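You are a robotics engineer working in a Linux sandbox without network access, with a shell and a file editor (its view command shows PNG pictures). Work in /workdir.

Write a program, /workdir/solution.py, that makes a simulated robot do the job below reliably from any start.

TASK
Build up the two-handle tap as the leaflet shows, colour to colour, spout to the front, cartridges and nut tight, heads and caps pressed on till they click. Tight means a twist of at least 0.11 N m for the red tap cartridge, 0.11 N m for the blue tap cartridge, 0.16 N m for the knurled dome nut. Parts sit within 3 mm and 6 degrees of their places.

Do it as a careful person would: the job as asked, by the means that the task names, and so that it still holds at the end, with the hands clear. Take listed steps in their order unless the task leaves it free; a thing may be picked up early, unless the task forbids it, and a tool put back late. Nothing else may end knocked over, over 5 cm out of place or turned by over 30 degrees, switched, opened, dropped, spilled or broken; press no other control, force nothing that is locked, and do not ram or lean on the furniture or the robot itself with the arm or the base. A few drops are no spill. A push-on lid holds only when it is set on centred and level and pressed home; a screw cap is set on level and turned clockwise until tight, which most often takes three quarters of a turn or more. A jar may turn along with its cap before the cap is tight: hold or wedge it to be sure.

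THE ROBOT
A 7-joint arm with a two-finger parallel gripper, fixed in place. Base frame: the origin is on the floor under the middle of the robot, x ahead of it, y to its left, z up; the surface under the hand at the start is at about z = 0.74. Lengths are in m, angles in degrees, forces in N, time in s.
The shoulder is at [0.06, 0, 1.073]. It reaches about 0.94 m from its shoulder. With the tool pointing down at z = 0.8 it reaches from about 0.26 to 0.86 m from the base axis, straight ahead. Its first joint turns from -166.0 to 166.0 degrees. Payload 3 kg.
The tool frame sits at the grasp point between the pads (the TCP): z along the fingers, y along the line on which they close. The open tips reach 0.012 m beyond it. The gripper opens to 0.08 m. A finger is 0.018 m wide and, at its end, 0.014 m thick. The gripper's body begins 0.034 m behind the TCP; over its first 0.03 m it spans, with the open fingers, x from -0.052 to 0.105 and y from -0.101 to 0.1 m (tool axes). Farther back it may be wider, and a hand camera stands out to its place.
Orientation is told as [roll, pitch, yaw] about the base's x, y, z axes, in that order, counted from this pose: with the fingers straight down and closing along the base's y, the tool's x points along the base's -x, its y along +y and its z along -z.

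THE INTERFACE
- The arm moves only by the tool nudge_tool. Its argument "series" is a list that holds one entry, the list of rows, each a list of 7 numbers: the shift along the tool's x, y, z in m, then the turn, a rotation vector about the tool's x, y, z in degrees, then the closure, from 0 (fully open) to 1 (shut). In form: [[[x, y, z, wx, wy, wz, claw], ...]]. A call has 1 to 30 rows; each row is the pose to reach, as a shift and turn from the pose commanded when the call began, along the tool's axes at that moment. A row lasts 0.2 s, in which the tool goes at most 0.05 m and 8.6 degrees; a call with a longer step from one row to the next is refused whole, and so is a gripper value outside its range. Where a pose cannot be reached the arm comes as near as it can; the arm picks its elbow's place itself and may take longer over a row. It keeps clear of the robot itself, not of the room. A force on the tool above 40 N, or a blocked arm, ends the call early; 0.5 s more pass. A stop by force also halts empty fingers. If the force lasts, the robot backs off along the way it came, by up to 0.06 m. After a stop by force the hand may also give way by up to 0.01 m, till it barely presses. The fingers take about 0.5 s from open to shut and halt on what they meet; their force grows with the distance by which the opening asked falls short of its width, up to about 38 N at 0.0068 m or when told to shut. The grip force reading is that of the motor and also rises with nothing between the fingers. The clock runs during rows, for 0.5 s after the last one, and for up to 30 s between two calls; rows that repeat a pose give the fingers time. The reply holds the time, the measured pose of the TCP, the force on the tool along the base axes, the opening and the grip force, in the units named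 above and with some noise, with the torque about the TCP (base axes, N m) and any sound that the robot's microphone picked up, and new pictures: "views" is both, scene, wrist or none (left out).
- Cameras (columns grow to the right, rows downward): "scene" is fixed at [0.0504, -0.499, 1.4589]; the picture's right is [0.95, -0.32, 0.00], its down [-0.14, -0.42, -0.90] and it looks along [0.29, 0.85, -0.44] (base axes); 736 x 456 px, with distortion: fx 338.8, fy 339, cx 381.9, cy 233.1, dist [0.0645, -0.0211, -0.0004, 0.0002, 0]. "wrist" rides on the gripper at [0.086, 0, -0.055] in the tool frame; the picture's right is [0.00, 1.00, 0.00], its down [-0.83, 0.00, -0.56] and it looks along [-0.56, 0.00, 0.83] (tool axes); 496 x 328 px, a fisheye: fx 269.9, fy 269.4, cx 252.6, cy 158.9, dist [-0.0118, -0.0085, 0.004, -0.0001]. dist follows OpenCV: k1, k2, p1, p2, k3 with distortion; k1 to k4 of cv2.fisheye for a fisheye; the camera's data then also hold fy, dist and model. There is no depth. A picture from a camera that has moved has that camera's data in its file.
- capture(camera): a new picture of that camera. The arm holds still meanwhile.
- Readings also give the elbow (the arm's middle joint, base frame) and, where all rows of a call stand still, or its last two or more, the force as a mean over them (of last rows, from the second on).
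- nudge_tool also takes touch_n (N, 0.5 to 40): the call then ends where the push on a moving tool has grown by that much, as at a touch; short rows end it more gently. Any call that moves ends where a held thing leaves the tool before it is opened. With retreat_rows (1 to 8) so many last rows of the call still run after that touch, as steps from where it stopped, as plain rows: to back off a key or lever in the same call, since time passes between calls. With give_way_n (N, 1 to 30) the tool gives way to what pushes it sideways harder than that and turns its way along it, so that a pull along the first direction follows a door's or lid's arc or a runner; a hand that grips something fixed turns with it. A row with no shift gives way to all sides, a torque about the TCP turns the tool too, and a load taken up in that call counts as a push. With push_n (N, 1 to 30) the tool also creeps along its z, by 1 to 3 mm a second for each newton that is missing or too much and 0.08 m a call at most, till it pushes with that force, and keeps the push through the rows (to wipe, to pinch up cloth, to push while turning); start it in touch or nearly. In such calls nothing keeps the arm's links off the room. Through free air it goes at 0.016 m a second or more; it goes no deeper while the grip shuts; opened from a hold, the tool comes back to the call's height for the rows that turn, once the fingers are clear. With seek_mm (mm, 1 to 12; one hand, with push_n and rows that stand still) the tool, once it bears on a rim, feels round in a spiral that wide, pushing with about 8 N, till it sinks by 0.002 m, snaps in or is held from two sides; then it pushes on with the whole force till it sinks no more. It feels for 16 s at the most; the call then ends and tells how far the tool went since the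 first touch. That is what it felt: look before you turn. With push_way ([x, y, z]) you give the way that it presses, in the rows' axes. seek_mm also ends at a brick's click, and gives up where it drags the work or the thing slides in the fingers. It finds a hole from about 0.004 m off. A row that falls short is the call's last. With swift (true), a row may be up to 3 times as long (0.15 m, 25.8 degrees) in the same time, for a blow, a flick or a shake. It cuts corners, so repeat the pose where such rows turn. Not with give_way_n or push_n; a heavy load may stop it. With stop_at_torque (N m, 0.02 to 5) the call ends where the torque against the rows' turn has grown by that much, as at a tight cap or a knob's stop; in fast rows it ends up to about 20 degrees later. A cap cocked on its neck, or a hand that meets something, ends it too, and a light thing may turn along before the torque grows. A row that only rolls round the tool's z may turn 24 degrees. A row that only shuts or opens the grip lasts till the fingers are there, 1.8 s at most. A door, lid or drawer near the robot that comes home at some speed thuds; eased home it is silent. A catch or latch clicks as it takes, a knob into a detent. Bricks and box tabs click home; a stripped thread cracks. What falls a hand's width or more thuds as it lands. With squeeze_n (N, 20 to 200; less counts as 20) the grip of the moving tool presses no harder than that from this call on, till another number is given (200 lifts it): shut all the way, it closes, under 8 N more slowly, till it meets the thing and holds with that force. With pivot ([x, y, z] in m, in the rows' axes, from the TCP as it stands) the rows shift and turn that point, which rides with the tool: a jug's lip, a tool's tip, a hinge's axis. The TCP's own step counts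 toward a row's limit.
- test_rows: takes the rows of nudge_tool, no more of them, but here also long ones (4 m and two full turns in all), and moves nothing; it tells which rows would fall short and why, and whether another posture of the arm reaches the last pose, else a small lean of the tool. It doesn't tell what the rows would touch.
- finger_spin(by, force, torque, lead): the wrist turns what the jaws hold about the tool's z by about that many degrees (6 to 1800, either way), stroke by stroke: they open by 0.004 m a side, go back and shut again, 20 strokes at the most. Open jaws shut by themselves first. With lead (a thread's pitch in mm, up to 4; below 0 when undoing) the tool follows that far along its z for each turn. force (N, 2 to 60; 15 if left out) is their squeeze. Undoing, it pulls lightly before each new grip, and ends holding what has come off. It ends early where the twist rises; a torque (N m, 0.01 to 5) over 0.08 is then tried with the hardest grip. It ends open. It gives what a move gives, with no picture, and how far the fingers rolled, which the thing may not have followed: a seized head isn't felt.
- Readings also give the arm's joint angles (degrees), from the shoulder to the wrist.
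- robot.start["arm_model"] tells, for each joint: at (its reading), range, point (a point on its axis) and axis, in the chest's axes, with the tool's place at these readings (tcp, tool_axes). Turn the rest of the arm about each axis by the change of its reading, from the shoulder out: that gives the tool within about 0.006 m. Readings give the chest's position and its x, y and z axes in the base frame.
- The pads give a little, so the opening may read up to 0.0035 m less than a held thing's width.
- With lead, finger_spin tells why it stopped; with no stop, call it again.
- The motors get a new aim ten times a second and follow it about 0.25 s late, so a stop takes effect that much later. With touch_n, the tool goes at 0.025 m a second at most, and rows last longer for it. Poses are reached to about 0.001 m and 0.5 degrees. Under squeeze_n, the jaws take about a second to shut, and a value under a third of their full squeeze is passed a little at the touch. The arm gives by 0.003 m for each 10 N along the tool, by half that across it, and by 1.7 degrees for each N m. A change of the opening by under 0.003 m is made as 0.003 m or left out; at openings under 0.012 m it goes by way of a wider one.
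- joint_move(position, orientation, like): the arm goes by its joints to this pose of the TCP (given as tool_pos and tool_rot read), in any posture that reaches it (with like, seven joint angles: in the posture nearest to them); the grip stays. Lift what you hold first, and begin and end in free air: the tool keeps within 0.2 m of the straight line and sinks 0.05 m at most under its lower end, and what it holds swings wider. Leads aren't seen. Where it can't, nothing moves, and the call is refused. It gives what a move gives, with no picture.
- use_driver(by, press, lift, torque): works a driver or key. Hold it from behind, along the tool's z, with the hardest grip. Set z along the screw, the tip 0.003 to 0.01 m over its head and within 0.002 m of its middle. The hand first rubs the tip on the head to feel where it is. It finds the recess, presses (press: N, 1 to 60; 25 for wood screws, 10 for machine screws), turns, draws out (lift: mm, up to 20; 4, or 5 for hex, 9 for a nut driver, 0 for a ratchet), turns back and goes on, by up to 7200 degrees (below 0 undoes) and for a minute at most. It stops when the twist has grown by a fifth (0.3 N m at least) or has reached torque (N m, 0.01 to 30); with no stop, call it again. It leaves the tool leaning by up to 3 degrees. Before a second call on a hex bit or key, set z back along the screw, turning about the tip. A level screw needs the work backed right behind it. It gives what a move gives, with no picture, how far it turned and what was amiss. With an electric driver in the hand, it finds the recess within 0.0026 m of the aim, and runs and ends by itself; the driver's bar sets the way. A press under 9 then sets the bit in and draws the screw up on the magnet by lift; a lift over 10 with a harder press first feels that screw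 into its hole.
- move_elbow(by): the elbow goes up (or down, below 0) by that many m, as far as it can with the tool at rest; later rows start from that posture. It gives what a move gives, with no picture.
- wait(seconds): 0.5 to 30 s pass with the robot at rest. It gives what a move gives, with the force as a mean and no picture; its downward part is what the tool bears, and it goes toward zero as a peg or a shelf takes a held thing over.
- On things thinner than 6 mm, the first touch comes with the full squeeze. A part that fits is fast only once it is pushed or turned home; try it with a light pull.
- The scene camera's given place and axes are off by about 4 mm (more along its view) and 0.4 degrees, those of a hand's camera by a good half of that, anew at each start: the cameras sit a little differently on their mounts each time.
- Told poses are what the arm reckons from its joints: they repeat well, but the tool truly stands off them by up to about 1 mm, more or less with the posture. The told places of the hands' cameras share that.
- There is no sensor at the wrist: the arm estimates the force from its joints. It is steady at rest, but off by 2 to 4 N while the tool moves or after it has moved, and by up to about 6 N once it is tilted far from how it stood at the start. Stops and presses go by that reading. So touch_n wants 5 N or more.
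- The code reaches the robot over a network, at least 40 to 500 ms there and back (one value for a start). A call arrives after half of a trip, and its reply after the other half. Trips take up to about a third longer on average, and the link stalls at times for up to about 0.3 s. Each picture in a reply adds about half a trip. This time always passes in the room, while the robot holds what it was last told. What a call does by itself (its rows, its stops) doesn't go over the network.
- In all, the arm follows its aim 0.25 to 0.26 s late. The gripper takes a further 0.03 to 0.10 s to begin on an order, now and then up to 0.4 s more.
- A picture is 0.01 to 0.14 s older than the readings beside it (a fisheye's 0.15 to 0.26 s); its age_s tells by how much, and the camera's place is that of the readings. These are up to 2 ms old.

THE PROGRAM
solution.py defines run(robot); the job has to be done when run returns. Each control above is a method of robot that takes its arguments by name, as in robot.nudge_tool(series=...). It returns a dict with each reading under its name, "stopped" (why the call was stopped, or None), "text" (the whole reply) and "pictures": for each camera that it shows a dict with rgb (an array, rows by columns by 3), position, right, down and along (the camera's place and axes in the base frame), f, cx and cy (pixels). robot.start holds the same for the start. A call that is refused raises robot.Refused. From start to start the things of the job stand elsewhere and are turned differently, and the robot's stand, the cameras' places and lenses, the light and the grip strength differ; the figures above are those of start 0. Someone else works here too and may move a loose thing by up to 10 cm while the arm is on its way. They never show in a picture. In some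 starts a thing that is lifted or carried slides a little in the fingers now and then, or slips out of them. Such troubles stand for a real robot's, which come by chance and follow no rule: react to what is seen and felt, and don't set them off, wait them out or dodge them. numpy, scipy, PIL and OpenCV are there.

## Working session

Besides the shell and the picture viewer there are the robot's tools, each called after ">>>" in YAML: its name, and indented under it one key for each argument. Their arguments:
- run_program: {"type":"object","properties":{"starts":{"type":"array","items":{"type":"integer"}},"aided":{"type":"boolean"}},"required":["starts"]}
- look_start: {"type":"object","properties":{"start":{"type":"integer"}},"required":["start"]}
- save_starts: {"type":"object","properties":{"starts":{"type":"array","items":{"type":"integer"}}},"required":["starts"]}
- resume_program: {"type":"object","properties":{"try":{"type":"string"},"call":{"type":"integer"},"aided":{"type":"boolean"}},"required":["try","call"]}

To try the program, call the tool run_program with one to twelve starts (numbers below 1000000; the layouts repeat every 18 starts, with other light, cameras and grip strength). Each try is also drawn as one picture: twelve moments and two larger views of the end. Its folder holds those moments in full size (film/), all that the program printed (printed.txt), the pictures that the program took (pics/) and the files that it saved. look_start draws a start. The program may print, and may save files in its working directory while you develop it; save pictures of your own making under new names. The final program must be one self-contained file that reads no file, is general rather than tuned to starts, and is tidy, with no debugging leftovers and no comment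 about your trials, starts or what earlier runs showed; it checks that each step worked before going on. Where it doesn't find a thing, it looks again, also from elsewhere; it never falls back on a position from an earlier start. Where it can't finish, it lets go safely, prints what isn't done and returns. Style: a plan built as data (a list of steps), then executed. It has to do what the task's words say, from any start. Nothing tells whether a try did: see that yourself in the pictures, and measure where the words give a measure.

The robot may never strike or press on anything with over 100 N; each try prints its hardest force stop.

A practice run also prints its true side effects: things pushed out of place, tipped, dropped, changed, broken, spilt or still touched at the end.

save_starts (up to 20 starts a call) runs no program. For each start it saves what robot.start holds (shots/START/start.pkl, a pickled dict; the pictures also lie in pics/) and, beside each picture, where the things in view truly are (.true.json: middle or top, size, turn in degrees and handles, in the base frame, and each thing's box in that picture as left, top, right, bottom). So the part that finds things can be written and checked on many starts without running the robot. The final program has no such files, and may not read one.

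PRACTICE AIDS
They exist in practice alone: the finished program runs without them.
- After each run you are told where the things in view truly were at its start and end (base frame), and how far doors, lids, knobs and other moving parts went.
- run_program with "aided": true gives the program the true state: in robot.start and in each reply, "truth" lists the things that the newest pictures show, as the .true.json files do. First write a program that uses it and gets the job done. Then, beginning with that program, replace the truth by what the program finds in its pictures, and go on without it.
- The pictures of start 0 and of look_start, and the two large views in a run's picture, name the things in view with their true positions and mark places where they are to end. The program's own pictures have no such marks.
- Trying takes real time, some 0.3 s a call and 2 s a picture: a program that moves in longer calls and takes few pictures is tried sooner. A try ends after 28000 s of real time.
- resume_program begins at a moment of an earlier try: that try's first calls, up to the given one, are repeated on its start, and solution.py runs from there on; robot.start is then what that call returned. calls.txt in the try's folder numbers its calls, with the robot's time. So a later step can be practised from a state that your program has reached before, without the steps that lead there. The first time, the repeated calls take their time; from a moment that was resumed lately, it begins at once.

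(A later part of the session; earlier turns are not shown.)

```bash
cd /workdir; cat src/55_find* src/60_scene*
```

```text
# ---------------------------------------------------------------- finding the loose things

class Volume:
    """The colours that several views give to the cells of a box over the table.

    'solid' is low where any view sees the table through the cell.
    """

    CELL = np.array([2, 2, 4]) * MM
    COLOURS = ("table", "grey", "wood", "brass", "red", "blue", "dark")

    def __init__(self, views, frame, low, high, height=0.1):
        self.frame, self.low = frame, np.array([*low, 0])
        rough = np.ceil((np.subtract(high, low)) / (4 * self.CELL[:2])).astype(int)
        ticks = [self.low[i] + (np.arange(rough[i]) * 4 + 1.5) * self.CELL[i] for i in (0, 1)]
        ground = np.stack([*np.meshgrid(*ticks, indexing="ij"), np.zeros(rough)], -1)
        size = (4 * rough[::-1]).tolist()
        stacks = [np.dstack([view.layer(c) for c in self.COLOURS] + [np.ones(view.rgb.shape[:2], np.float32)])
                  * view.layer("free")[..., None] for view in views]
        levels = []
        for z in np.arange(0, height + MM, self.CELL[2]):
            points, total, through = frame.at(ground + z * Z), 0, 0
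            for view, colours in zip(views, stacks):
                sight = view.pose.p - points
                worth = ramp(unit(sight)[..., 2], 0.35, 0.6) * ramp(np.linalg.norm(sight, axis=-1), 0.6, 0.35)
                px = cv2.resize(view.project(points).astype(np.float32), size)
                seen = cv2.remap(colours, px, None, cv2.INTER_LINEAR)
                through = np.maximum(through, seen[..., 0])
                total = total + seen * cv2.resize(worth.astype(np.float32), size)[..., None]
            mean = total[..., :-1] / (total[..., -1:] + 0.05)
            solid = (1 - through) * (total[..., -1] > 0.3)
            levels.append((np.dstack([mean, solid]) * 255).astype(np.uint8))
        self.cells = dict(zip(self.COLOURS + ("solid",), np.stack(levels, 2).transpose(3, 0, 1, 2).copy()))
        self.shape = self.cells["solid"].shape

    def index(self, points):
        """Cell numbers of points given in the volume's frame."""
        index = np.rint((points - self.low) / self.CELL).astype(np.int32)
        return tuple(np.clip(index[..., i], 0, self.shape[i] - 1) for i in range(3))

    def footprint(self, points, margin):
        """The cells of the ground plan under the given points, widened by margin."""
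        plan = np.zeros(self.shape[:2], np.uint8)
        cells = np.rint((self.frame.local(points) - self.low) / self.CELL).astype(np.int32)
        cv2.fillConvexPoly(plan, cv2.convexHull(cells[:, 1::-1].copy()), 1)
        return cv2.distanceTransform(1 - plan, cv2.DIST_L2, 3) * self.CELL[0] <= margin

    def table_corners(self):
        """The corners of the part of the table that the volume covers."""
        plan = cv2.morphologyEx((self.cells["table"][..., 0] > 128).astype(np.uint8), cv2.MORPH_OPEN, np.ones((5, 5)))
        _, labels, stats, _ = cv2.connectedComponentsWithStats(plan)
        large = 1 + np.flatnonzero(stats[1:, cv2.CC_STAT_AREA] > 0.1 * stats[1:, cv2.CC_STAT_AREA].max())
        corners = cv2.boxPoints(cv2.minAreaRect(np.argwhere(np.isin(labels, large)).astype(np.float32)))
        return self.frame.at(self.low + np.pad(corners, ((0, 0), (0, 1))) * self.CELL)

    def clutter(self, allowed):
        """Points on upright blocks that enclose whatever else stands where allowed[u, v] is true."""
        solid = (self.cells["solid"] > 128) & allowed[..., None]
        plan = cv2.morphologyEx(solid[..., 1:6].any(2).astype(np.uint8), cv2.MORPH_OPEN, np.ones((3, 3)))
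        count, labels, stats, _ = cv2.connectedComponentsWithStats(cv2.morphologyEx(plan, cv2.MORPH_CLOSE, np.ones((5, 5))))
        points = [np.zeros((0, 3))]
        for k in range(1, count):
            if stats[k, cv2.CC_STAT_AREA] > 40:
                top = np.flatnonzero(solid[labels == k].sum(0) > 8).max(initial=1) * self.CELL[2]
                outline = max(cv2.findContours((labels == k).astype(np.uint8), cv2.RETR_EXTERNAL, cv2.CHAIN_APPROX_NONE)[0], key=len)
                rim, lid = outline[::3, 0, ::-1], np.argwhere(labels[::4, ::4] == k) * 4
                points += [np.pad(cells * self.CELL[:2], ((0, 0), (0, 1)), constant_values=z)
                           for cells, z in [(lid, top)] + [(rim, z) for z in np.arange(top, 0, -0.01)]]
        return self.frame.at(self.low + np.concatenate(points))

    def merit(self, kind, p, R):
        """How well the colours suit things at the places p with the axes R, in the volume's frame."""
        return sum(weight * self.cells[colour][self.index(p[..., None, :] + points @ np.swapaxes(R, -1, -2))].mean(-1)
                   for colour, weight, points in kind.probes) / 255

    def search(self, kind, allowed, wanted):
        """The likeliest poses of a kind of thing, where allowed[u, v] is true, with their merits."""
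        colour, _, (anchor, *_) = kind.probes[0]
        cells = self.cells[colour][::2, ::2] * allowed[::2, ::2, None]
        strong = cells > 140
        if len(kind.rests) > 100:
            strong &= cells > cv2.blur(self.cells[colour][::2, ::2], (11, 11)) + 50.0
        seeds = self.low + np.argwhere(strong) * [2, 2, 1] * self.CELL
        places, axes, merits = [], [], []
        for R, low, high in kind.rests:
            p = seeds - R @ anchor
            p = p[(p[:, 2] > low - 2.1 * MM) & (p[:, 2] < high + 2.1 * MM)]
            p[:, 2] = np.clip(p[:, 2], low, high)
            merit = self.merit(kind, p, R)
            best = np.argsort(-merit)[:2000 // len(kind.rests) + 10]
            places += list(p[best])
            axes += [R] * len(best)
            merits += list(merit[best])
        if not places:
            return []
        merits = np.array(merits)
        ends = np.array(places)[:, None] + kind.ends @ np.swapaxes(axes, 1, 2)
        found = []
        while len(found) < wanted and merits.max() > 0.4:
            k = merits.argmax()
            found.append(self.climb(kind, Pose(places[k], axes[k])))
            merits[np.linalg.norm(ends - ends[k], axis=-1).max(1) < 0.01 + 0.15 * kind.size] = 0
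        return found

    def climb(self, kind, pose):
        dice = np.random.default_rng(0)
        for size in np.array([4, 4, 3, 3, 2, 2, 1.5, 1]) * MM:
            change = dice.normal(size=(250, 6)) * kind.freedom * size
            R = Rotation.from_rotvec(change[:, 3:] / kind.size * [2, 2, 1]).as_matrix() @ pose.R
            p = pose.at(kind.middle) + change[:, :3] - R @ kind.middle
            merit = self.merit(kind, p, R)
            best = np.argsort(-merit)[:8]
            mean = Rotation.from_matrix(R[best]).mean().as_matrix()
            pose = Pose((p + R @ kind.middle)[best].mean(0) - mean @ kind.middle, mean)
        return float(self.merit(kind, pose.p, pose.R)), self.frame @ pose


def best_views(kind, pose, views, count=4):
    """The views that show a thing largest and with the least of it hidden."""
    points = pose.at(kind.shape.skin[::max(1, len(kind.shape.skin) // 60)])
    worths = []
    for view in views:
        sight = view.pose.p - pose.at(kind.middle)
        share = np.mean(view.read("free", points) > 0.99)
        worths.append((share > 0.3) * share ** 2 * ramp(unit(sight)[2], 0.3, 0.7) / np.linalg.norm(sight))
    return [views[k] for k in np.argsort(worths)[::-1][:count] if worths[k] > 0.4 * max(worths)]


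def refine(kind, pose, views, changes=None, reaches=(4, 3, 2, 1.5, 1.5)):
    """The pose near the given one in which the thing's edges lie on the pictures', and their agreement.

    changes are the shifts and turns, six numbers each and of their likely size, that the pose may need.
    """
    changes = kind.changes if changes is None else np.array(changes)

    def place(x, view=None):
        change = x @ changes
        return pose.turned(twist(change[3:]), pose.at(kind.middle)).shifted(change[:3])

    if not views:
        return pose, 0.0
    pose = place(fit(kind.shape, views, place, np.ones(len(changes)), reaches))
    scores, shares = np.array([agreement(kind.shape, pose, view) for view in views]).T
    return pose, float(scores @ shares / (shares.sum() + 0.05))


class Thing:
    """One thing in the room. It is loose until it is on the tap."""

    def __init__(self, kind, pose):
        self.kind, self.pose, self.loose = kind, pose, True

    @property
    def middle(self):
        return self.pose.at(self.kind.middle)

    @property
    def skin(self):
        return self.pose.at(self.kind.shape.skin)

    def overlaps(self, other):
        a, b = sorted((self, other), key=lambda thing: thing.kind.size)
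        if {a.kind, b.kind} == {SPOUT, REST} or b.kind is BLOCK and a.kind in CARTRIDGE.values():
            return False
        apart = cKDTree(b.skin).query(a.skin[::3])[0]
        return np.mean(apart < 4 * MM) > 0.3 or b.kind.round and np.linalg.norm(a.middle - b.middle) < 0.6 * b.kind.size


def detect(volume, views, wanted, allowed, known=()):
    """Things of the wanted kinds (a kind is listed as often as it is wanted), the clearest first."""
    tries = []
    for kind in dict.fromkeys(wanted):
        for merit, pose in volume.search(kind, allowed, wanted.count(kind) + 4):
            pose, fits = refine(kind, pose, best_views(kind, pose, views))
            if merit > 1.0 and merit + fits > 1.55:
                tries.append((min(merit, 1.5) + fits, Thing(kind, pose)))
    wanted, found = list(wanted), []
    for _, thing in sorted(tries, key=lambda t: -t[0]):
        if thing.kind in wanted and not any(thing.overlaps(other) for other in (*known, *found)):
            wanted.remove(thing.kind)
            found.append(thing)
    return found


# ---------------------------------------------------------------- the room and what the hand may touch

def hand_boxes(width):
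    """Boxes round the hand, in the tool frame, each widened by the room that it wants."""
    w = width / MM / 2
    fingers = [((-9.5, w, -6), (9.5, w + 14.5, 12), 0.5), ((-10, w + 5, -14), (10, w + 22, -6), 1.5),
               ((-11, w + 10, -34), (11, w + 27, -14), 2)]
    boxes = fingers + [((a[0], -b[1], a[2]), (b[0], -a[1], b[2]), room) for a, b, room in fingers] + [
        ((-21, -102, -50), (21, 102, -33), 1.5), ((-34, -104, -105), (36, 104, -47), 3),
        ((-52, -22, -72), (-20, 17, -43), 2), ((78, -14, -75), (95, 14, -47), 3),
        ((70, -15, -100), (105, 15, -55), 3), ((30, -20, -110), (80, 20, -72), 3),
        ((-45, -45, -150), (45, 45, -105), 5), ((-58, -58, -280), (58, 58, -150), 8)]
    return np.array([(np.subtract(a, room), np.add(b, room)) for a, b, room in boxes]) * MM


class Hull:
    """Boxes that move together, each given by its lowest and highest corner."""

    def __init__(self, boxes):
        low, high = np.array(boxes, np.float32).transpose(1, 2, 0)[..., None]
        self.middles, self.halves = (low + high) / 2, (high - low) / 2
        self.low, self.high = low.min(1), high.max(1)
        self.corners = np.array([corner for box in boxes for corner in itertools.product(*np.transpose(box))])

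    def gap(self, pose, points, far):
        """The least distance of the points from the boxes, up to far; below 0 inside."""
        q = np.float32(pose.R.T) @ np.asarray(points, np.float32).T - np.float32(pose.p @ pose.R)[:, None]
        q = q[:, np.all((q > self.low - far) & (q < self.high + far), 0)]
        x, y, z = np.abs(q[:, None] - self.middles) - self.halves
        return float(np.maximum(np.maximum(x, y), z).min(initial=far))


@functools.cache
def hand_hull(width):
    return Hull(hand_boxes(width))


@functools.cache
def load_hull(kind):
    return Hull([(skin.min(0), skin.max(0)) for skin in (piece.skin() for piece in kind.shape.pieces)])


class Obstacles:
    """Points and walls to keep clear of, over a floor. A wall is (point, normal toward the free side).

    mishaps are tool poses at which something went wrong.
    """

    FAR, WRIST = 0.02, 0.068

    def __init__(self, points, walls, floor, mishaps):
        self.points, self.floor, self.mishaps = np.asfortranarray(points, np.float32), floor, mishaps
        self.normals = np.array([normal for _, normal in walls]).reshape(-1, 3)
        self.offsets = np.array([point @ normal for point, normal in walls])

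    def gap(self, pose, hull, over_floor=0.0):
        """The room round a hull. It has to keep over_floor above the floor."""
        corners = pose.at(hull.corners)
        if corners[:, 2].min() < self.floor + over_floor:
            return -1.0
        walls = (corners @ self.normals.T - self.offsets).min(initial=1)
        return walls if walls < 0 else min(walls, hull.gap(pose, self.points, self.FAR))

    def hand_gap(self, tool, width, over_floor=0.0):
        gap = self.gap(tool, hand_hull(round(width, 4)), over_floor)
        if gap < 0 or tool.axis[2] < -0.95:
            return gap
        wrist = wrist_centre(tool.p, tool.R)
        nearest = np.linalg.norm(self.points - wrist, axis=1).min(initial=wrist[2] - self.floor)
        return min(gap, nearest - self.WRIST)

    def qualms(self, tool):
        """The cost of doing again what went wrong before."""
        return sum(3 * ramp(np.degrees(np.linalg.norm(rotation_vector(tool.R @ other.R.T))), 50, 15)
                   for other in self.mishaps if np.linalg.norm((tool.p - other.p)[:2]) < 0.015)


class Scene:
    """The tap, the table with its walls, the things on it and the clutter that is no part of the job."""

    AREA = (-0.52, -0.36), (0.52, 0.32)

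    def __init__(self, tap):
        self.tap, self.sides, self.walls, self.leaflet, self.things, self.mishaps = tap, [], [], [], [], []
        self.clutter = np.zeros((0, 3))

    def update(self, views):
        """Maps anew all that isn't on the tap."""
        volume = Volume(views, self.tap, *self.AREA)
        if not self.sides:
            self.corners = volume.table_corners()
            self.sides = [((a + b) / 2, unit(self.corners.mean(0) - (a + b) / 2))
                          for a, b in zip(self.corners, np.roll(self.corners, 1, 0))]
            self.walls = sorted(self.sides, key=lambda side: np.linalg.norm(side[0] - SHOULDER))[1:]
        behind = volume.footprint(self.tap.at(patch([-0.3, 0.3], [0.04, 0.2], 0)), 0)
        self.leaflet = detect(volume, views, [LEAFLET], behind) or self.leaflet
        free = volume.footprint(self.corners, 0) & ~volume.footprint(self.tap.at(TAP_BODY.skin), 0)
        for leaflet in self.leaflet:
            free &= ~volume.footprint(leaflet.skin, 0.004)
        self.things = [thing for thing in self.things if not thing.loose]
        self.things += detect(volume, views, self.missing(), free, self.things)
        middle = self.corners.mean(0)
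        free &= volume.footprint(middle + [0.97, 0.97, 1] * (self.corners - middle), 0)
        for thing in (*self.things, *self.leaflet):
            free &= ~volume.footprint(thing.skin, 0.01 + 0.1 * min(thing.kind.size, 0.15))
        self.clutter = volume.clutter(free)

    def missing(self):
        return [kind for kind in KINDS for _ in range(kind.count - sum(thing.kind is kind for thing in self.things))]

    def loose(self, kind):
        return [thing for thing in self.things if thing.kind is kind and thing.loose]

    def obstacles(self, without=(), also=()):
        things = [thing for thing in (*self.leaflet, *self.things, *also) if thing not in without]
        points = np.concatenate([self.tap.at(TAP_BODY.skin), self.clutter] + [thing.skin for thing in things])
        return Obstacles(points, self.walls, self.tap.p[2], self.mishaps)
```

```bash
cd /workdir; cat src/65_grips* src/70_builder*
```

```text
# ---------------------------------------------------------------- grips

class Handle:
    """A round stretch of a thing that the pads can pinch. They keep beyond its start, by one of the slides.

    A rough handle holds the thing well enough to move it, but not to fit it.
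    """

    def __init__(self, start, end, width, slides=(0,), rough=False, cost=0):
        self.points = line(start, end, 0.5) * MM
        self.axis = unit(np.subtract(end, start))
        self.width, self.slides, self.rough, self.cost = width * MM, np.array(slides) * MM, rough, cost

    def tools(self, pose):
        """Places and axes of the tool round the handle, and the points that the pads should cover."""
        points, axis = pose.at(self.points), pose.R @ self.axis
        level = unit(np.cross(axis, Z if abs(axis[2]) < 0.999 else pose.p - SHOULDER))
        spin, pitch, slide = combinations(np.radians(range(0, 360, 10)), np.radians(range(-180, 180, 5)), self.slides)
        y = level * np.cos(spin) + np.cross(axis, level) * np.sin(spin)
        z = np.cross(y, axis) * np.sin(pitch) - axis * np.cos(pitch)
        p = points[0] + axis * (slide + 12 * MM * abs(np.cos(pitch)) + 9.5 * MM * abs(np.sin(pitch)))
        return p, np.stack([np.cross(y, z), y, z], -1), points


class Ends:
    """The two ends of a slim thing that lies; pinching them gets it out of a slot."""

    rough, cost = True, 1

    def __init__(self, length, width):
        self.length, self.width = length * MM, width * MM

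    def tools(self, pose):
        tip, along = pose.at(self.length * Z), unit(pose.axis * [1, 1, 0]) * (abs(pose.axis[2]) < 0.5)
        way, skew, pitch, aside = combinations([-1, 1], [-0.12, 0, 0.12], np.radians(range(-30, 31, 5)), range(-6, 7, 3))
        along = unit(along + skew * np.cross(along, Z))
        y, across = along * way, np.cross(along, Z)
        z = across * np.sin(pitch) - Z * np.cos(pitch)
        p = tip - along * (self.width / 2 - MM) + across * aside * MM
        return p, np.stack([np.cross(y, z), y, z], -1), line(tip - 2 * MM * Z, tip + 4 * MM * Z, 0.5 * MM)


def combinations(*ranges):
    return [column.reshape(-1, 1) for column in np.meshgrid(*ranges)]


def waist(low, high, width, **options):
    return Handle((0, 0, low), (0, 0, high), width, **options)


HANDLES = {BASE_RING: [waist(1.5, 6.5, 50)], GLIDE_RING: [waist(1.5, 5, 36)], SHROUD: [waist(11, 19, 41)],
           NUT: [waist(2.5, 14, 36)],
           SPOUT: [waist(18, 39, 36), waist(29, 39, 36, cost=3), Handle(*SPOUT_PATH[1:3], 17, range(0, 81, 16), True),
                   Handle(*SPOUT_PATH[2:4], 17, rough=True)]}
for hue in ("red", "blue"):
    HANDLES.update({HEAD[hue]: [waist(7, 25, 44)], CAP[hue]: [waist(7.7, 12.8, 22)],
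                    CARTRIDGE[hue]: [waist(18, 29.5, 21, slides=(0, 2, 4)), waist(31, 40, 14.2, slides=(0, 2), rough=True),
                                     waist(12, 1, 18.6, rough=True), Ends(53.5, 55.5)]})
BALANCE = {SPOUT: np.array([72, 0, 38]) * MM}
TABLE_ROOM = 0.7 * MM

Grip = namedtuple("Grip", "cost tool handle opening")
Goal = namedtuple("Goal", "cost pose")


def grips(thing, handles, spare, floor):
    """The ways to hold a thing where it lies, with the jaws wider than it by spare; the cheapest first."""
    found = []
    for handle in handles:
        p, R, points = handle.tools(thing.pose)
        p, R, back = np.repeat(p, 2, 0), np.repeat(R, 2, 0), np.tile([0, 3 * MM], len(p))
        y, opening = R[..., 1], handle.width + spare
        lowest = p[:, 2] + (R[:, 2] @ hand_hull(opening).corners.T).min(1)
        up = unit(Z - y * y[:, 2:])
        p = p + up * (back + np.maximum(TABLE_ROOM + floor - lowest, 0) / (up[:, 2] + 1e-6))[:, None]
        cost = strain(p, R) + 2 * abs(y[:, 2]) + 0.2 * back / MM
        p, R, cost = (a[cost < np.inf] for a in (p, R, cost))
        on_pad = (points - p[:, None]) @ R / MM
        depth = np.minimum(9.5 - abs(on_pad[..., 0]), 8.75 - abs(on_pad[..., 2] - 3.25))
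        bite = 0.5 * ramp(depth, 0, 3).sum(1)
        lever = np.linalg.norm((p - thing.pose.at(BALANCE.get(thing.kind, thing.kind.middle)))[:, :2], axis=1)
        cost = cost + handle.cost + 3 / (bite + 0.1) + handle.rough * (1 + lever / 0.025)
        found += [Grip(cost[k], Pose(p[k], R[k]), handle, opening) for k in np.flatnonzero(bite > 0.8)]
    return sorted(found, key=lambda grip: grip.cost)


def off(tool, by=0.025):
    """The pose from which the open fingers slide straight onto their place."""
    return tool.shifted(by * unit(Z - tool.R[:, 1] * tool.R[2, 1]))


def access(tool, opening, obstacles, own):
    """The cost of coming down to a tool pose round a thing with the skin own; infinite if it is barred."""
    least = Obstacles.FAR
    for pose in (tool, off(tool, 0.012), *(off(tool).raised(z) for z in (0, 0.025, 0.05, 0.09))):
        least = min(least, obstacles.hand_gap(pose, opening))
        if least < 0 or hand_hull(opening).gap(pose, own, 0.0) < 0 or not reachable(pose):
            return np.inf
    return 2 * ramp(least, 6 * MM, 0) + 0.5 * ramp(least, 15 * MM, 0) + obstacles.qualms(tool)


def transfers(thing, goals, obstacles, rough=False):
    """Pairs of a grip and a goal with which the hand can move the thing there, the cheapest first."""
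    handles = [handle for handle in HANDLES[thing.kind] if rough or not handle.rough]
    options = [grip._replace(cost=grip.cost + extra) for spare, extra in ((10 * MM, 0), (5 * MM, 1))
               for grip in grips(thing, handles, spare, obstacles.floor)]
    if not goals or not options:
        return
    goal_costs = np.array([goal.cost for goal in goals])
    goal_p, goal_R = np.array([goal.pose.p for goal in goals]), np.array([goal.pose.R for goal in goals])
    skin, tie, known = thing.skin, itertools.count(), {}
    queue = [(grip.cost, next(tie), grip, None, None) for grip in options]
    heapq.heapify(queue)
    while queue:
        cost, _, grip, choices, goal = heapq.heappop(queue)
        held = thing.pose.inverse() @ grip.tool
        if goal:
            yield cost, grip, goal
        elif choices is None:
            p, R = goal_p + goal_R @ held.p, goal_R @ held.R
            costs = goal_costs + strain(p, R)
            costs[p[:, 2] + (R[:, 2] @ hand_hull(grip.opening).corners.T).min(1) < obstacles.floor] = np.inf
            if costs.min() < np.inf:
                closed = hand_hull(grip.handle.width + 2 * MM).gap(grip.tool, skin, 0.0) >= 0
                costs += cost + (access(grip.tool, grip.opening, obstacles, skin) if closed else np.inf)
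                choices = [(costs[k], goals[k]) for k in np.argsort(costs)[:60] if costs[k] < np.inf]
        else:
            (_, goal), *choices = choices
            tool = goal.pose @ held
            key = grip.handle, *np.rint([*tool.p * 2000, *tool.R.ravel() * 50])
            if key not in known:
                known[key] = access(tool, grip.handle.width + 6 * MM, obstacles, goal.pose.at(thing.kind.shape.skin))
            cost += known[key]
            if cost < np.inf:
                heapq.heappush(queue, (cost, next(tie), grip, None, goal))
        if choices:
            heapq.heappush(queue, (choices[0][0], next(tie), grip, choices, None))


def spots(scene, thing, attitude, obstacles, count=3):
    """Goals on free and handy parts of the table for a thing with these axes, turned any way."""
    kind, ground = thing.kind, cKDTree(obstacles.points[::3, :2])
    places = scene.tap.at(patch(np.arange(-0.36, 0.37, 0.02), np.arange(-0.24, 0.05, 0.02), 0))
    handy = (abs(np.linalg.norm((places - SHOULDER)[:, :2], axis=1) - 0.58) / 0.15
             + np.linalg.norm(places - thing.middle, axis=1))
    stands, goals = kind.round and attitude[2, 2] > 0.99, []
    for yaw in range(0, 360, 10 if stands else 30):
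        R = turn(Z, yaw) @ attitude
        skin = (kind.shape.skin - kind.middle) @ R.T
        if not goals or not stands:
            outline = places[:, None] + skin[cv2.convexHull(np.float32(skin[:, :2]), returnPoints=False)[::2, 0]]
            outline = np.concatenate([outline, (outline + np.roll(outline, 1, 1)) / 2, places[:, None]], 1)
            room = ground.query(outline[..., :2], distance_upper_bound=0.08)[0].min(1)
            inside = np.min([(outline - point) @ normal for point, normal in scene.sides], (0, 2))
            costs = handy + 4 * ramp(np.minimum(room, inside + 0.02), 0.06, 0.015)
            best = []
            for k in np.argsort(costs):
                if min(room[k], inside[k]) > 0.015 and all(np.linalg.norm(places[k] - places[j]) > 0.07 for j in best):
                    best.append(k)
        goals += [Goal(costs[k], Pose(places[k] - R @ kind.middle - Z * skin[:, 2].min(), R)) for k in best[:count]]
    return goals


def ease(thing, goals, obstacles):
    """The cost of the best way to fit a thing at one of the goals."""
    return next(transfers(thing, goals, obstacles), [np.inf])[0]


def shoves(thing, obstacles):
    """Ways to push a thing over the table with the shut fingers: (cost, first tool pose, shift)."""
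    skin, near, hull = thing.skin, cKDTree(obstacles.points), hand_hull(0.0)
    tight = min(near.query(skin)[0].min(), 3 * MM) - MM
    for bearing, length in itertools.product(range(0, 360, 5), (0.025, 0.045, 0.07)):
        way = turn(Z, bearing) @ X
        path = np.linspace(0, length, 6)[:, None] * way
        if near.query(skin[::2] + path[:, None])[0].min() < tight:
            continue
        rear, found = skin[np.argmin(skin @ way)], []
        for yaw, pitch, aside in itertools.product((0, 90, 180, 270), (0, -10, 10), range(-9, 10, 3)):
            R = hand(bearing + yaw, pitch)
            tips = hull.corners[:8] @ R.T
            tips = np.concatenate([tips, hull.corners[24:32] @ R.T])
            place = rear - way * (np.max(tips @ way) + 3 * MM) + aside * MM * np.cross(Z, way)
            tool = Pose([*place[:2], obstacles.floor + 1.5 * MM - tips[:, 2].min()], R)
            found.append((float(strain(tool.p, tool.R)) + abs(aside) / 5 + length / 0.02, tool))
        for cost, tool in sorted(found, key=lambda option: option[0]):
            cost += access(tool, 0.0, obstacles, skin)
            if cost < np.inf and all(obstacles.hand_gap(tool.shifted(shift), 0.0) >= 0 for shift in path):
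                yield cost + 3 * (1 - abs(thing.pose.axis @ way)), tool, way * length
                break


# ---------------------------------------------------------------- moving about and handling things

class Trouble(Exception):
    """Something did not go as planned; the message tells what."""


Way = namedtuple("Way", "cost thing grip goal")


class Worker:
    """Moves the hand through the scene, looks at things, takes them and puts them down.

    load is the thing in the hand and hold its pose in the tool frame.
    """

    CLEAR, HEADROOM = 0.012, 0.062
    TAP_VIEWS = [(-60, 0, 0.22), (0, 12, 0.2), (45, 0, 0.2), (30, -20, 0.22), (-30, -20, 0.22)]
    TABLE_VIEWS = [(0.25, -0.05, -70, 5, 0.36), (0.25, -0.05, -15, 5, 0.36), (0.22, -0.12, -45, 28, 0.33),
                   (0, -0.17, 0, 25, 0.33), (-0.22, -0.17, 0, 25, 0.33), (-0.33, -0.1, 60, 15, 0.36),
                   (-0.33, 0.08, 35, 12, 0.39), (-0.3, 0.08, -10, 22, 0.39), (-0.3, -0.06, -55, 10, 0.38),
                   (-0.1, -0.1, 0, 0, 0.38), (0, 0, 0, 0, 0.3)]

    def __init__(self, robot):
        self.arm, self.scene, self.load, self.hold, self.surveys = Arm(robot), None, None, None, 0

    @property
    def home(self):
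        out = unit((self.scene.tap.p - SHOULDER) * [1, 1, 0])
        return Pose(SHOULDER + 0.5 * out, hand(heading(out) + 25))

    def must(self, done, what):
        if not done:
            raise Trouble(what)

    def room(self, tool, obstacles):
        """The gap round the hand and its load in flight."""
        gap = obstacles.hand_gap(tool, max(self.arm.opening, self.arm.width), self.HEADROOM)
        if self.load and gap > 0:
            gap = min(gap, obstacles.gap(tool @ self.hold, load_hull(self.load.kind), self.HEADROOM))
        return gap if reachable(tool) else -1.0

    def above(self, tool, obstacles):
        """The lowest pose straight over this one from which the hand can fly."""
        poses = [tool.raised(z) for z in np.arange(0, 0.2, 0.01)]
        return poses[np.argmax([min(self.room(pose, obstacles), self.CLEAR) // MM for pose in poses])]

    def route(self, start, end, obstacles):
        """The corners of a free way, or None."""
        clear = max(0, min(self.CLEAR, self.room(start, obstacles), self.room(end, obstacles)) - MM)
        ways = [([end], max(clear, Obstacles.FAR - MM))]
        for detour, z in itertools.product(([], [self.home]), np.arange(min(start.p[2], end.p[2]), TABLE + 0.42, 0.03)):
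            high = [Pose([*pose.p[:2], z], pose.R) for pose in (start, *detour, end)]
            ways.append((high[int(z < start.p[2] + MM):len(high) - (z < end.p[2] + MM)] + [end], clear))
        asked = 0
        for corners, least in ways:
            poses = [pose for a, b in zip([start] + corners, corners) for pose in between(a, b, 0.015, 7)]
            if asked < 8 and all(self.room(pose.raised(0.1 * MM), obstacles) >= least for pose in poses):
                asked += 1
                if self.arm.can(start, *corners):
                    return corners
        return None

    def rise(self):
        """Feels its way up to where the hand can fly."""
        start = self.above(self.arm.aim, self.scene.obstacles([self.load]))
        if start.p[2] > self.arm.aim.p[2] + MM:
            self.must(self.arm.move(start, touch_n=2.5 * TOUCH), "the hand could not rise")

    def goto(self, goal, opening=None):
        """Rises, sets the jaws, flies over the goal and feels its way down to it."""
        arm, obstacles = self.arm, self.scene.obstacles([self.load])
        self.rise()
        if opening is not None:
            arm.grip(opening)
            self.rise()
        end = self.above(goal, obstacles)
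        corners = self.route(arm.aim, end, obstacles)
        self.must(corners, "there is no free way")
        self.must(arm.move(*corners), "the hand was stopped in flight")
        if end.p[2] > goal.p[2] + MM:
            self.must(arm.move(goal, touch_n=TOUCH), "the hand met something on its way down")

    def unwind(self):
        """Brings the elbow back over the hand where it has wandered aside."""
        if abs(self.arm.joints[2]) > 25:
            home, out = self.home, heading(self.home.p - SHOULDER)
            self.goto(home)
            self.arm.read(self.arm.robot.joint_move(position=home.p.tolist(), orientation=[0, 0, out + 25],
                                                    like=[out, 0, 0, 125, 0, 60, -25]))

    def look_at(self, target, yaw, pitch, distance):
        """A view of the target from about the given side, in a list; empty where the hand can't get there."""
        obstacles = self.scene.obstacles()
        for lifted in range(0, 40, 5):
            tool = viewpoint(target, yaw, pitch - lifted, distance)
            if self.room(tool, obstacles) >= self.CLEAR and self.arm.can(tool):
                self.goto(tool)
                return [self.arm.look()]
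        return []

    def find_tap(self):
        """Finds the tap and calibrates the hand's camera on it."""
        arm = self.arm
        home, views = arm.aim, [View(picture) for picture in arm.robot.start["pictures"].values()]
        for yaw in (0, 60, -60, 120):
            if yaw:
                arm.move(Pose(home.p, hand(yaw, -15)), touch_n=2 * TOUCH)
                views.append(arm.look())
            for _, guess in guess_tap(views)[:2]:
                tools = [viewpoint(guess.at(0.05 * Z), heading(guess.R[:, 1]), pitch, 0.3) for pitch in (0, -10, -20)]
                tools = [tool for tool in tools if reachable(tool)]
                if not tools or not arm.move(tools[0], touch_n=2 * TOUCH):
                    continue
                close = [arm.look()]
                merit, guess = (guess_tap(close) or [(0, None)])[0]
                if merit > 5:
                    self.scene = Scene(guess)
                    for side, pitch, distance in self.TAP_VIEWS:
                        close += self.look_at(guess.at(0.05 * Z), heading(guess.R[:, 1]) + side, pitch, distance)
                    self.scene.tap, arm.camera, worst = calibrate(close, guess_tap(close[:3])[0][1])
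                    if worst > 0.45:
                        return
        raise Trouble("the tap was not found")

    def survey(self):
        """Maps the table, from somewhat other places each time."""
        tap, views = self.scene.tap, []
        aside = (0, 14, -14, 7, -7)[self.surveys % 5]
        self.surveys += 1
        self.rise()
        self.arm.grip(OPEN)
        self.unwind()
        for u, v, side, pitch, distance in self.TABLE_VIEWS:
            views += self.look_at(tap.at([u, v, 0]), heading(tap.R[:, 1]) + side + aside, pitch, distance)
        self.scene.update(views)
        self.unwind()

    def locate(self, thing, views, guesses=()):
        """Corrects the pose of a thing from close views."""
        pose, fits = max((refine(thing.kind, guess, views, reaches=(8, 6, 4, 3, 2, 1.5, 1.5))
                          for guess in (thing.pose, *guesses)), key=lambda result: result[1])
        self.must(fits > 0.2, f"the {thing.kind.name} is not where it was")
        thing.pose = pose

    def inspect(self, thing):
        """Views of a thing from several sides, by which its pose is corrected."""
        views = []
        for side in (-50, 10, 70):
            views += self.look_at(thing.middle, heading(thing.middle - SHOULDER) + side, 10, 0.15 + thing.kind.size)
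        tap, reach = self.scene.tap, thing.kind.size + 0.04
        middle = tap.local(thing.middle)[:2]
        volume = Volume(views, tap, middle - reach, middle + reach)
        others = [other for other in self.scene.things if other is not thing]
        found = detect(volume, views, [thing.kind], np.ones(volume.shape[:2], bool), others)
        self.locate(thing, views, [other.pose for other in found])
        return views

    def choose(self, things, goals, rough=False):
        """The best way to bring one of the things to one of the goals; its cost is infinite if there is none."""
        ways = [zip(transfers(thing, goals, self.scene.obstacles([thing]), rough), itertools.repeat(thing)) for thing in things]
        for (cost, grip, goal), thing in itertools.islice(heapq.merge(*ways, key=lambda way: way[0][0]), 30):
            there = goal.pose @ thing.pose.inverse() @ grip.tool
            if self.arm.can(grip.tool.raised(0.07), grip.tool, grip.tool.raised(0.07), there.raised(0.07), there):
                return Way(cost, thing, grip, goal)
        return Way(np.inf, things[0], None, None)

    def take(self, thing, grip, views=()):
        """Looks at the thing once more from over its grip, and grips it, unless the grip turns out to be barred."""
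        arm, views, held = self.arm, list(views), thing.pose.inverse() @ grip.tool
        self.rise()
        arm.grip(grip.opening)
        obstacles = self.scene.obstacles()
        ahead = self.above(grip.tool.shifted(0.09 * Z - 0.045 * grip.tool.R[:, 0]), obstacles)
        for tool in (ahead, self.above(off(grip.tool), obstacles)):
            if tool is not ahead or self.room(tool, obstacles) >= self.CLEAR:
                self.goto(tool)
                views.append(arm.look())
                self.locate(thing, views)
        tool = thing.pose @ held
        tool = tool.raised(max(0, obstacles.floor + TABLE_ROOM - tool.at(hand_hull(grip.opening).corners)[:, 2].min()))
        if (np.abs(tool.at(hand_hull(OPEN).corners) - grip.tool.at(hand_hull(OPEN).corners)).max() > 4 * MM
                and access(tool, grip.opening, self.scene.obstacles([thing]), thing.skin) == np.inf):
            return False
        self.must(arm.move(off(tool).raised(0.01), off(tool), tool.shifted((off(tool).p - tool.p) / 4), touch_n=TOUCH)
                  and arm.move(tool, step=3 * MM, touch_n=TOUCH), f"the fingers met something over the {thing.kind.name}")
        arm.grip(0, squeeze_n=60 if thing.kind is SPOUT else SQUEEZE)
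        self.must(abs(arm.width - grip.handle.width + 1.5 * MM) < 4 * MM, f"the fingers missed the {thing.kind.name}")
        self.load, self.hold = thing, arm.tool.inverse() @ thing.pose
        self.hold.p[1] = held.inverse().p[1]
        return True

    def let_go(self):
        """Opens the fingers a little and draws them off what they held."""
        arm = self.arm
        if self.load:
            self.load.pose, self.load = arm.tool @ self.hold, None
        arm.grip(arm.width + 8 * MM)
        self.must(arm.move(off(arm.aim), touch_n=2 * TOUCH), "the fingers could not get clear")

    def put_down(self, pose):
        """Sets the load on the table."""
        tool = pose @ self.hold.inverse()
        self.goto(tool.raised(0.012))
        self.arm.move(tool.raised(-MM), step=3 * MM, touch_n=TOUCH - 2)
        thing = self.load
        self.let_go()
        thing.pose = pose

    def shove(self, thing, goals):
        """Pushes a thing to where it can be gripped and brought to one of the goals."""
        arm, obstacles = self.arm, self.scene.obstacles([thing])
        for _, tool, shift in sorted(shoves(thing, obstacles), key=lambda shove: shove[0])[:12]:
            if next(transfers(Thing(thing.kind, thing.pose.shifted(shift)), goals, obstacles, True), None) and arm.can(tool):
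                self.goto(tool, 0.0)
                arm.move(tool.shifted(shift + 3 * MM * unit(shift)), step=4 * MM, touch_n=TOUCH)
                arm.move(arm.aim.shifted(-3 * MM * unit(shift)), touch_n=TOUCH)
                thing.pose = thing.pose.shifted(arm.tool.p - tool.p)
                return
        raise Trouble(f"the {thing.kind.name} can't be gripped where it lies")
```

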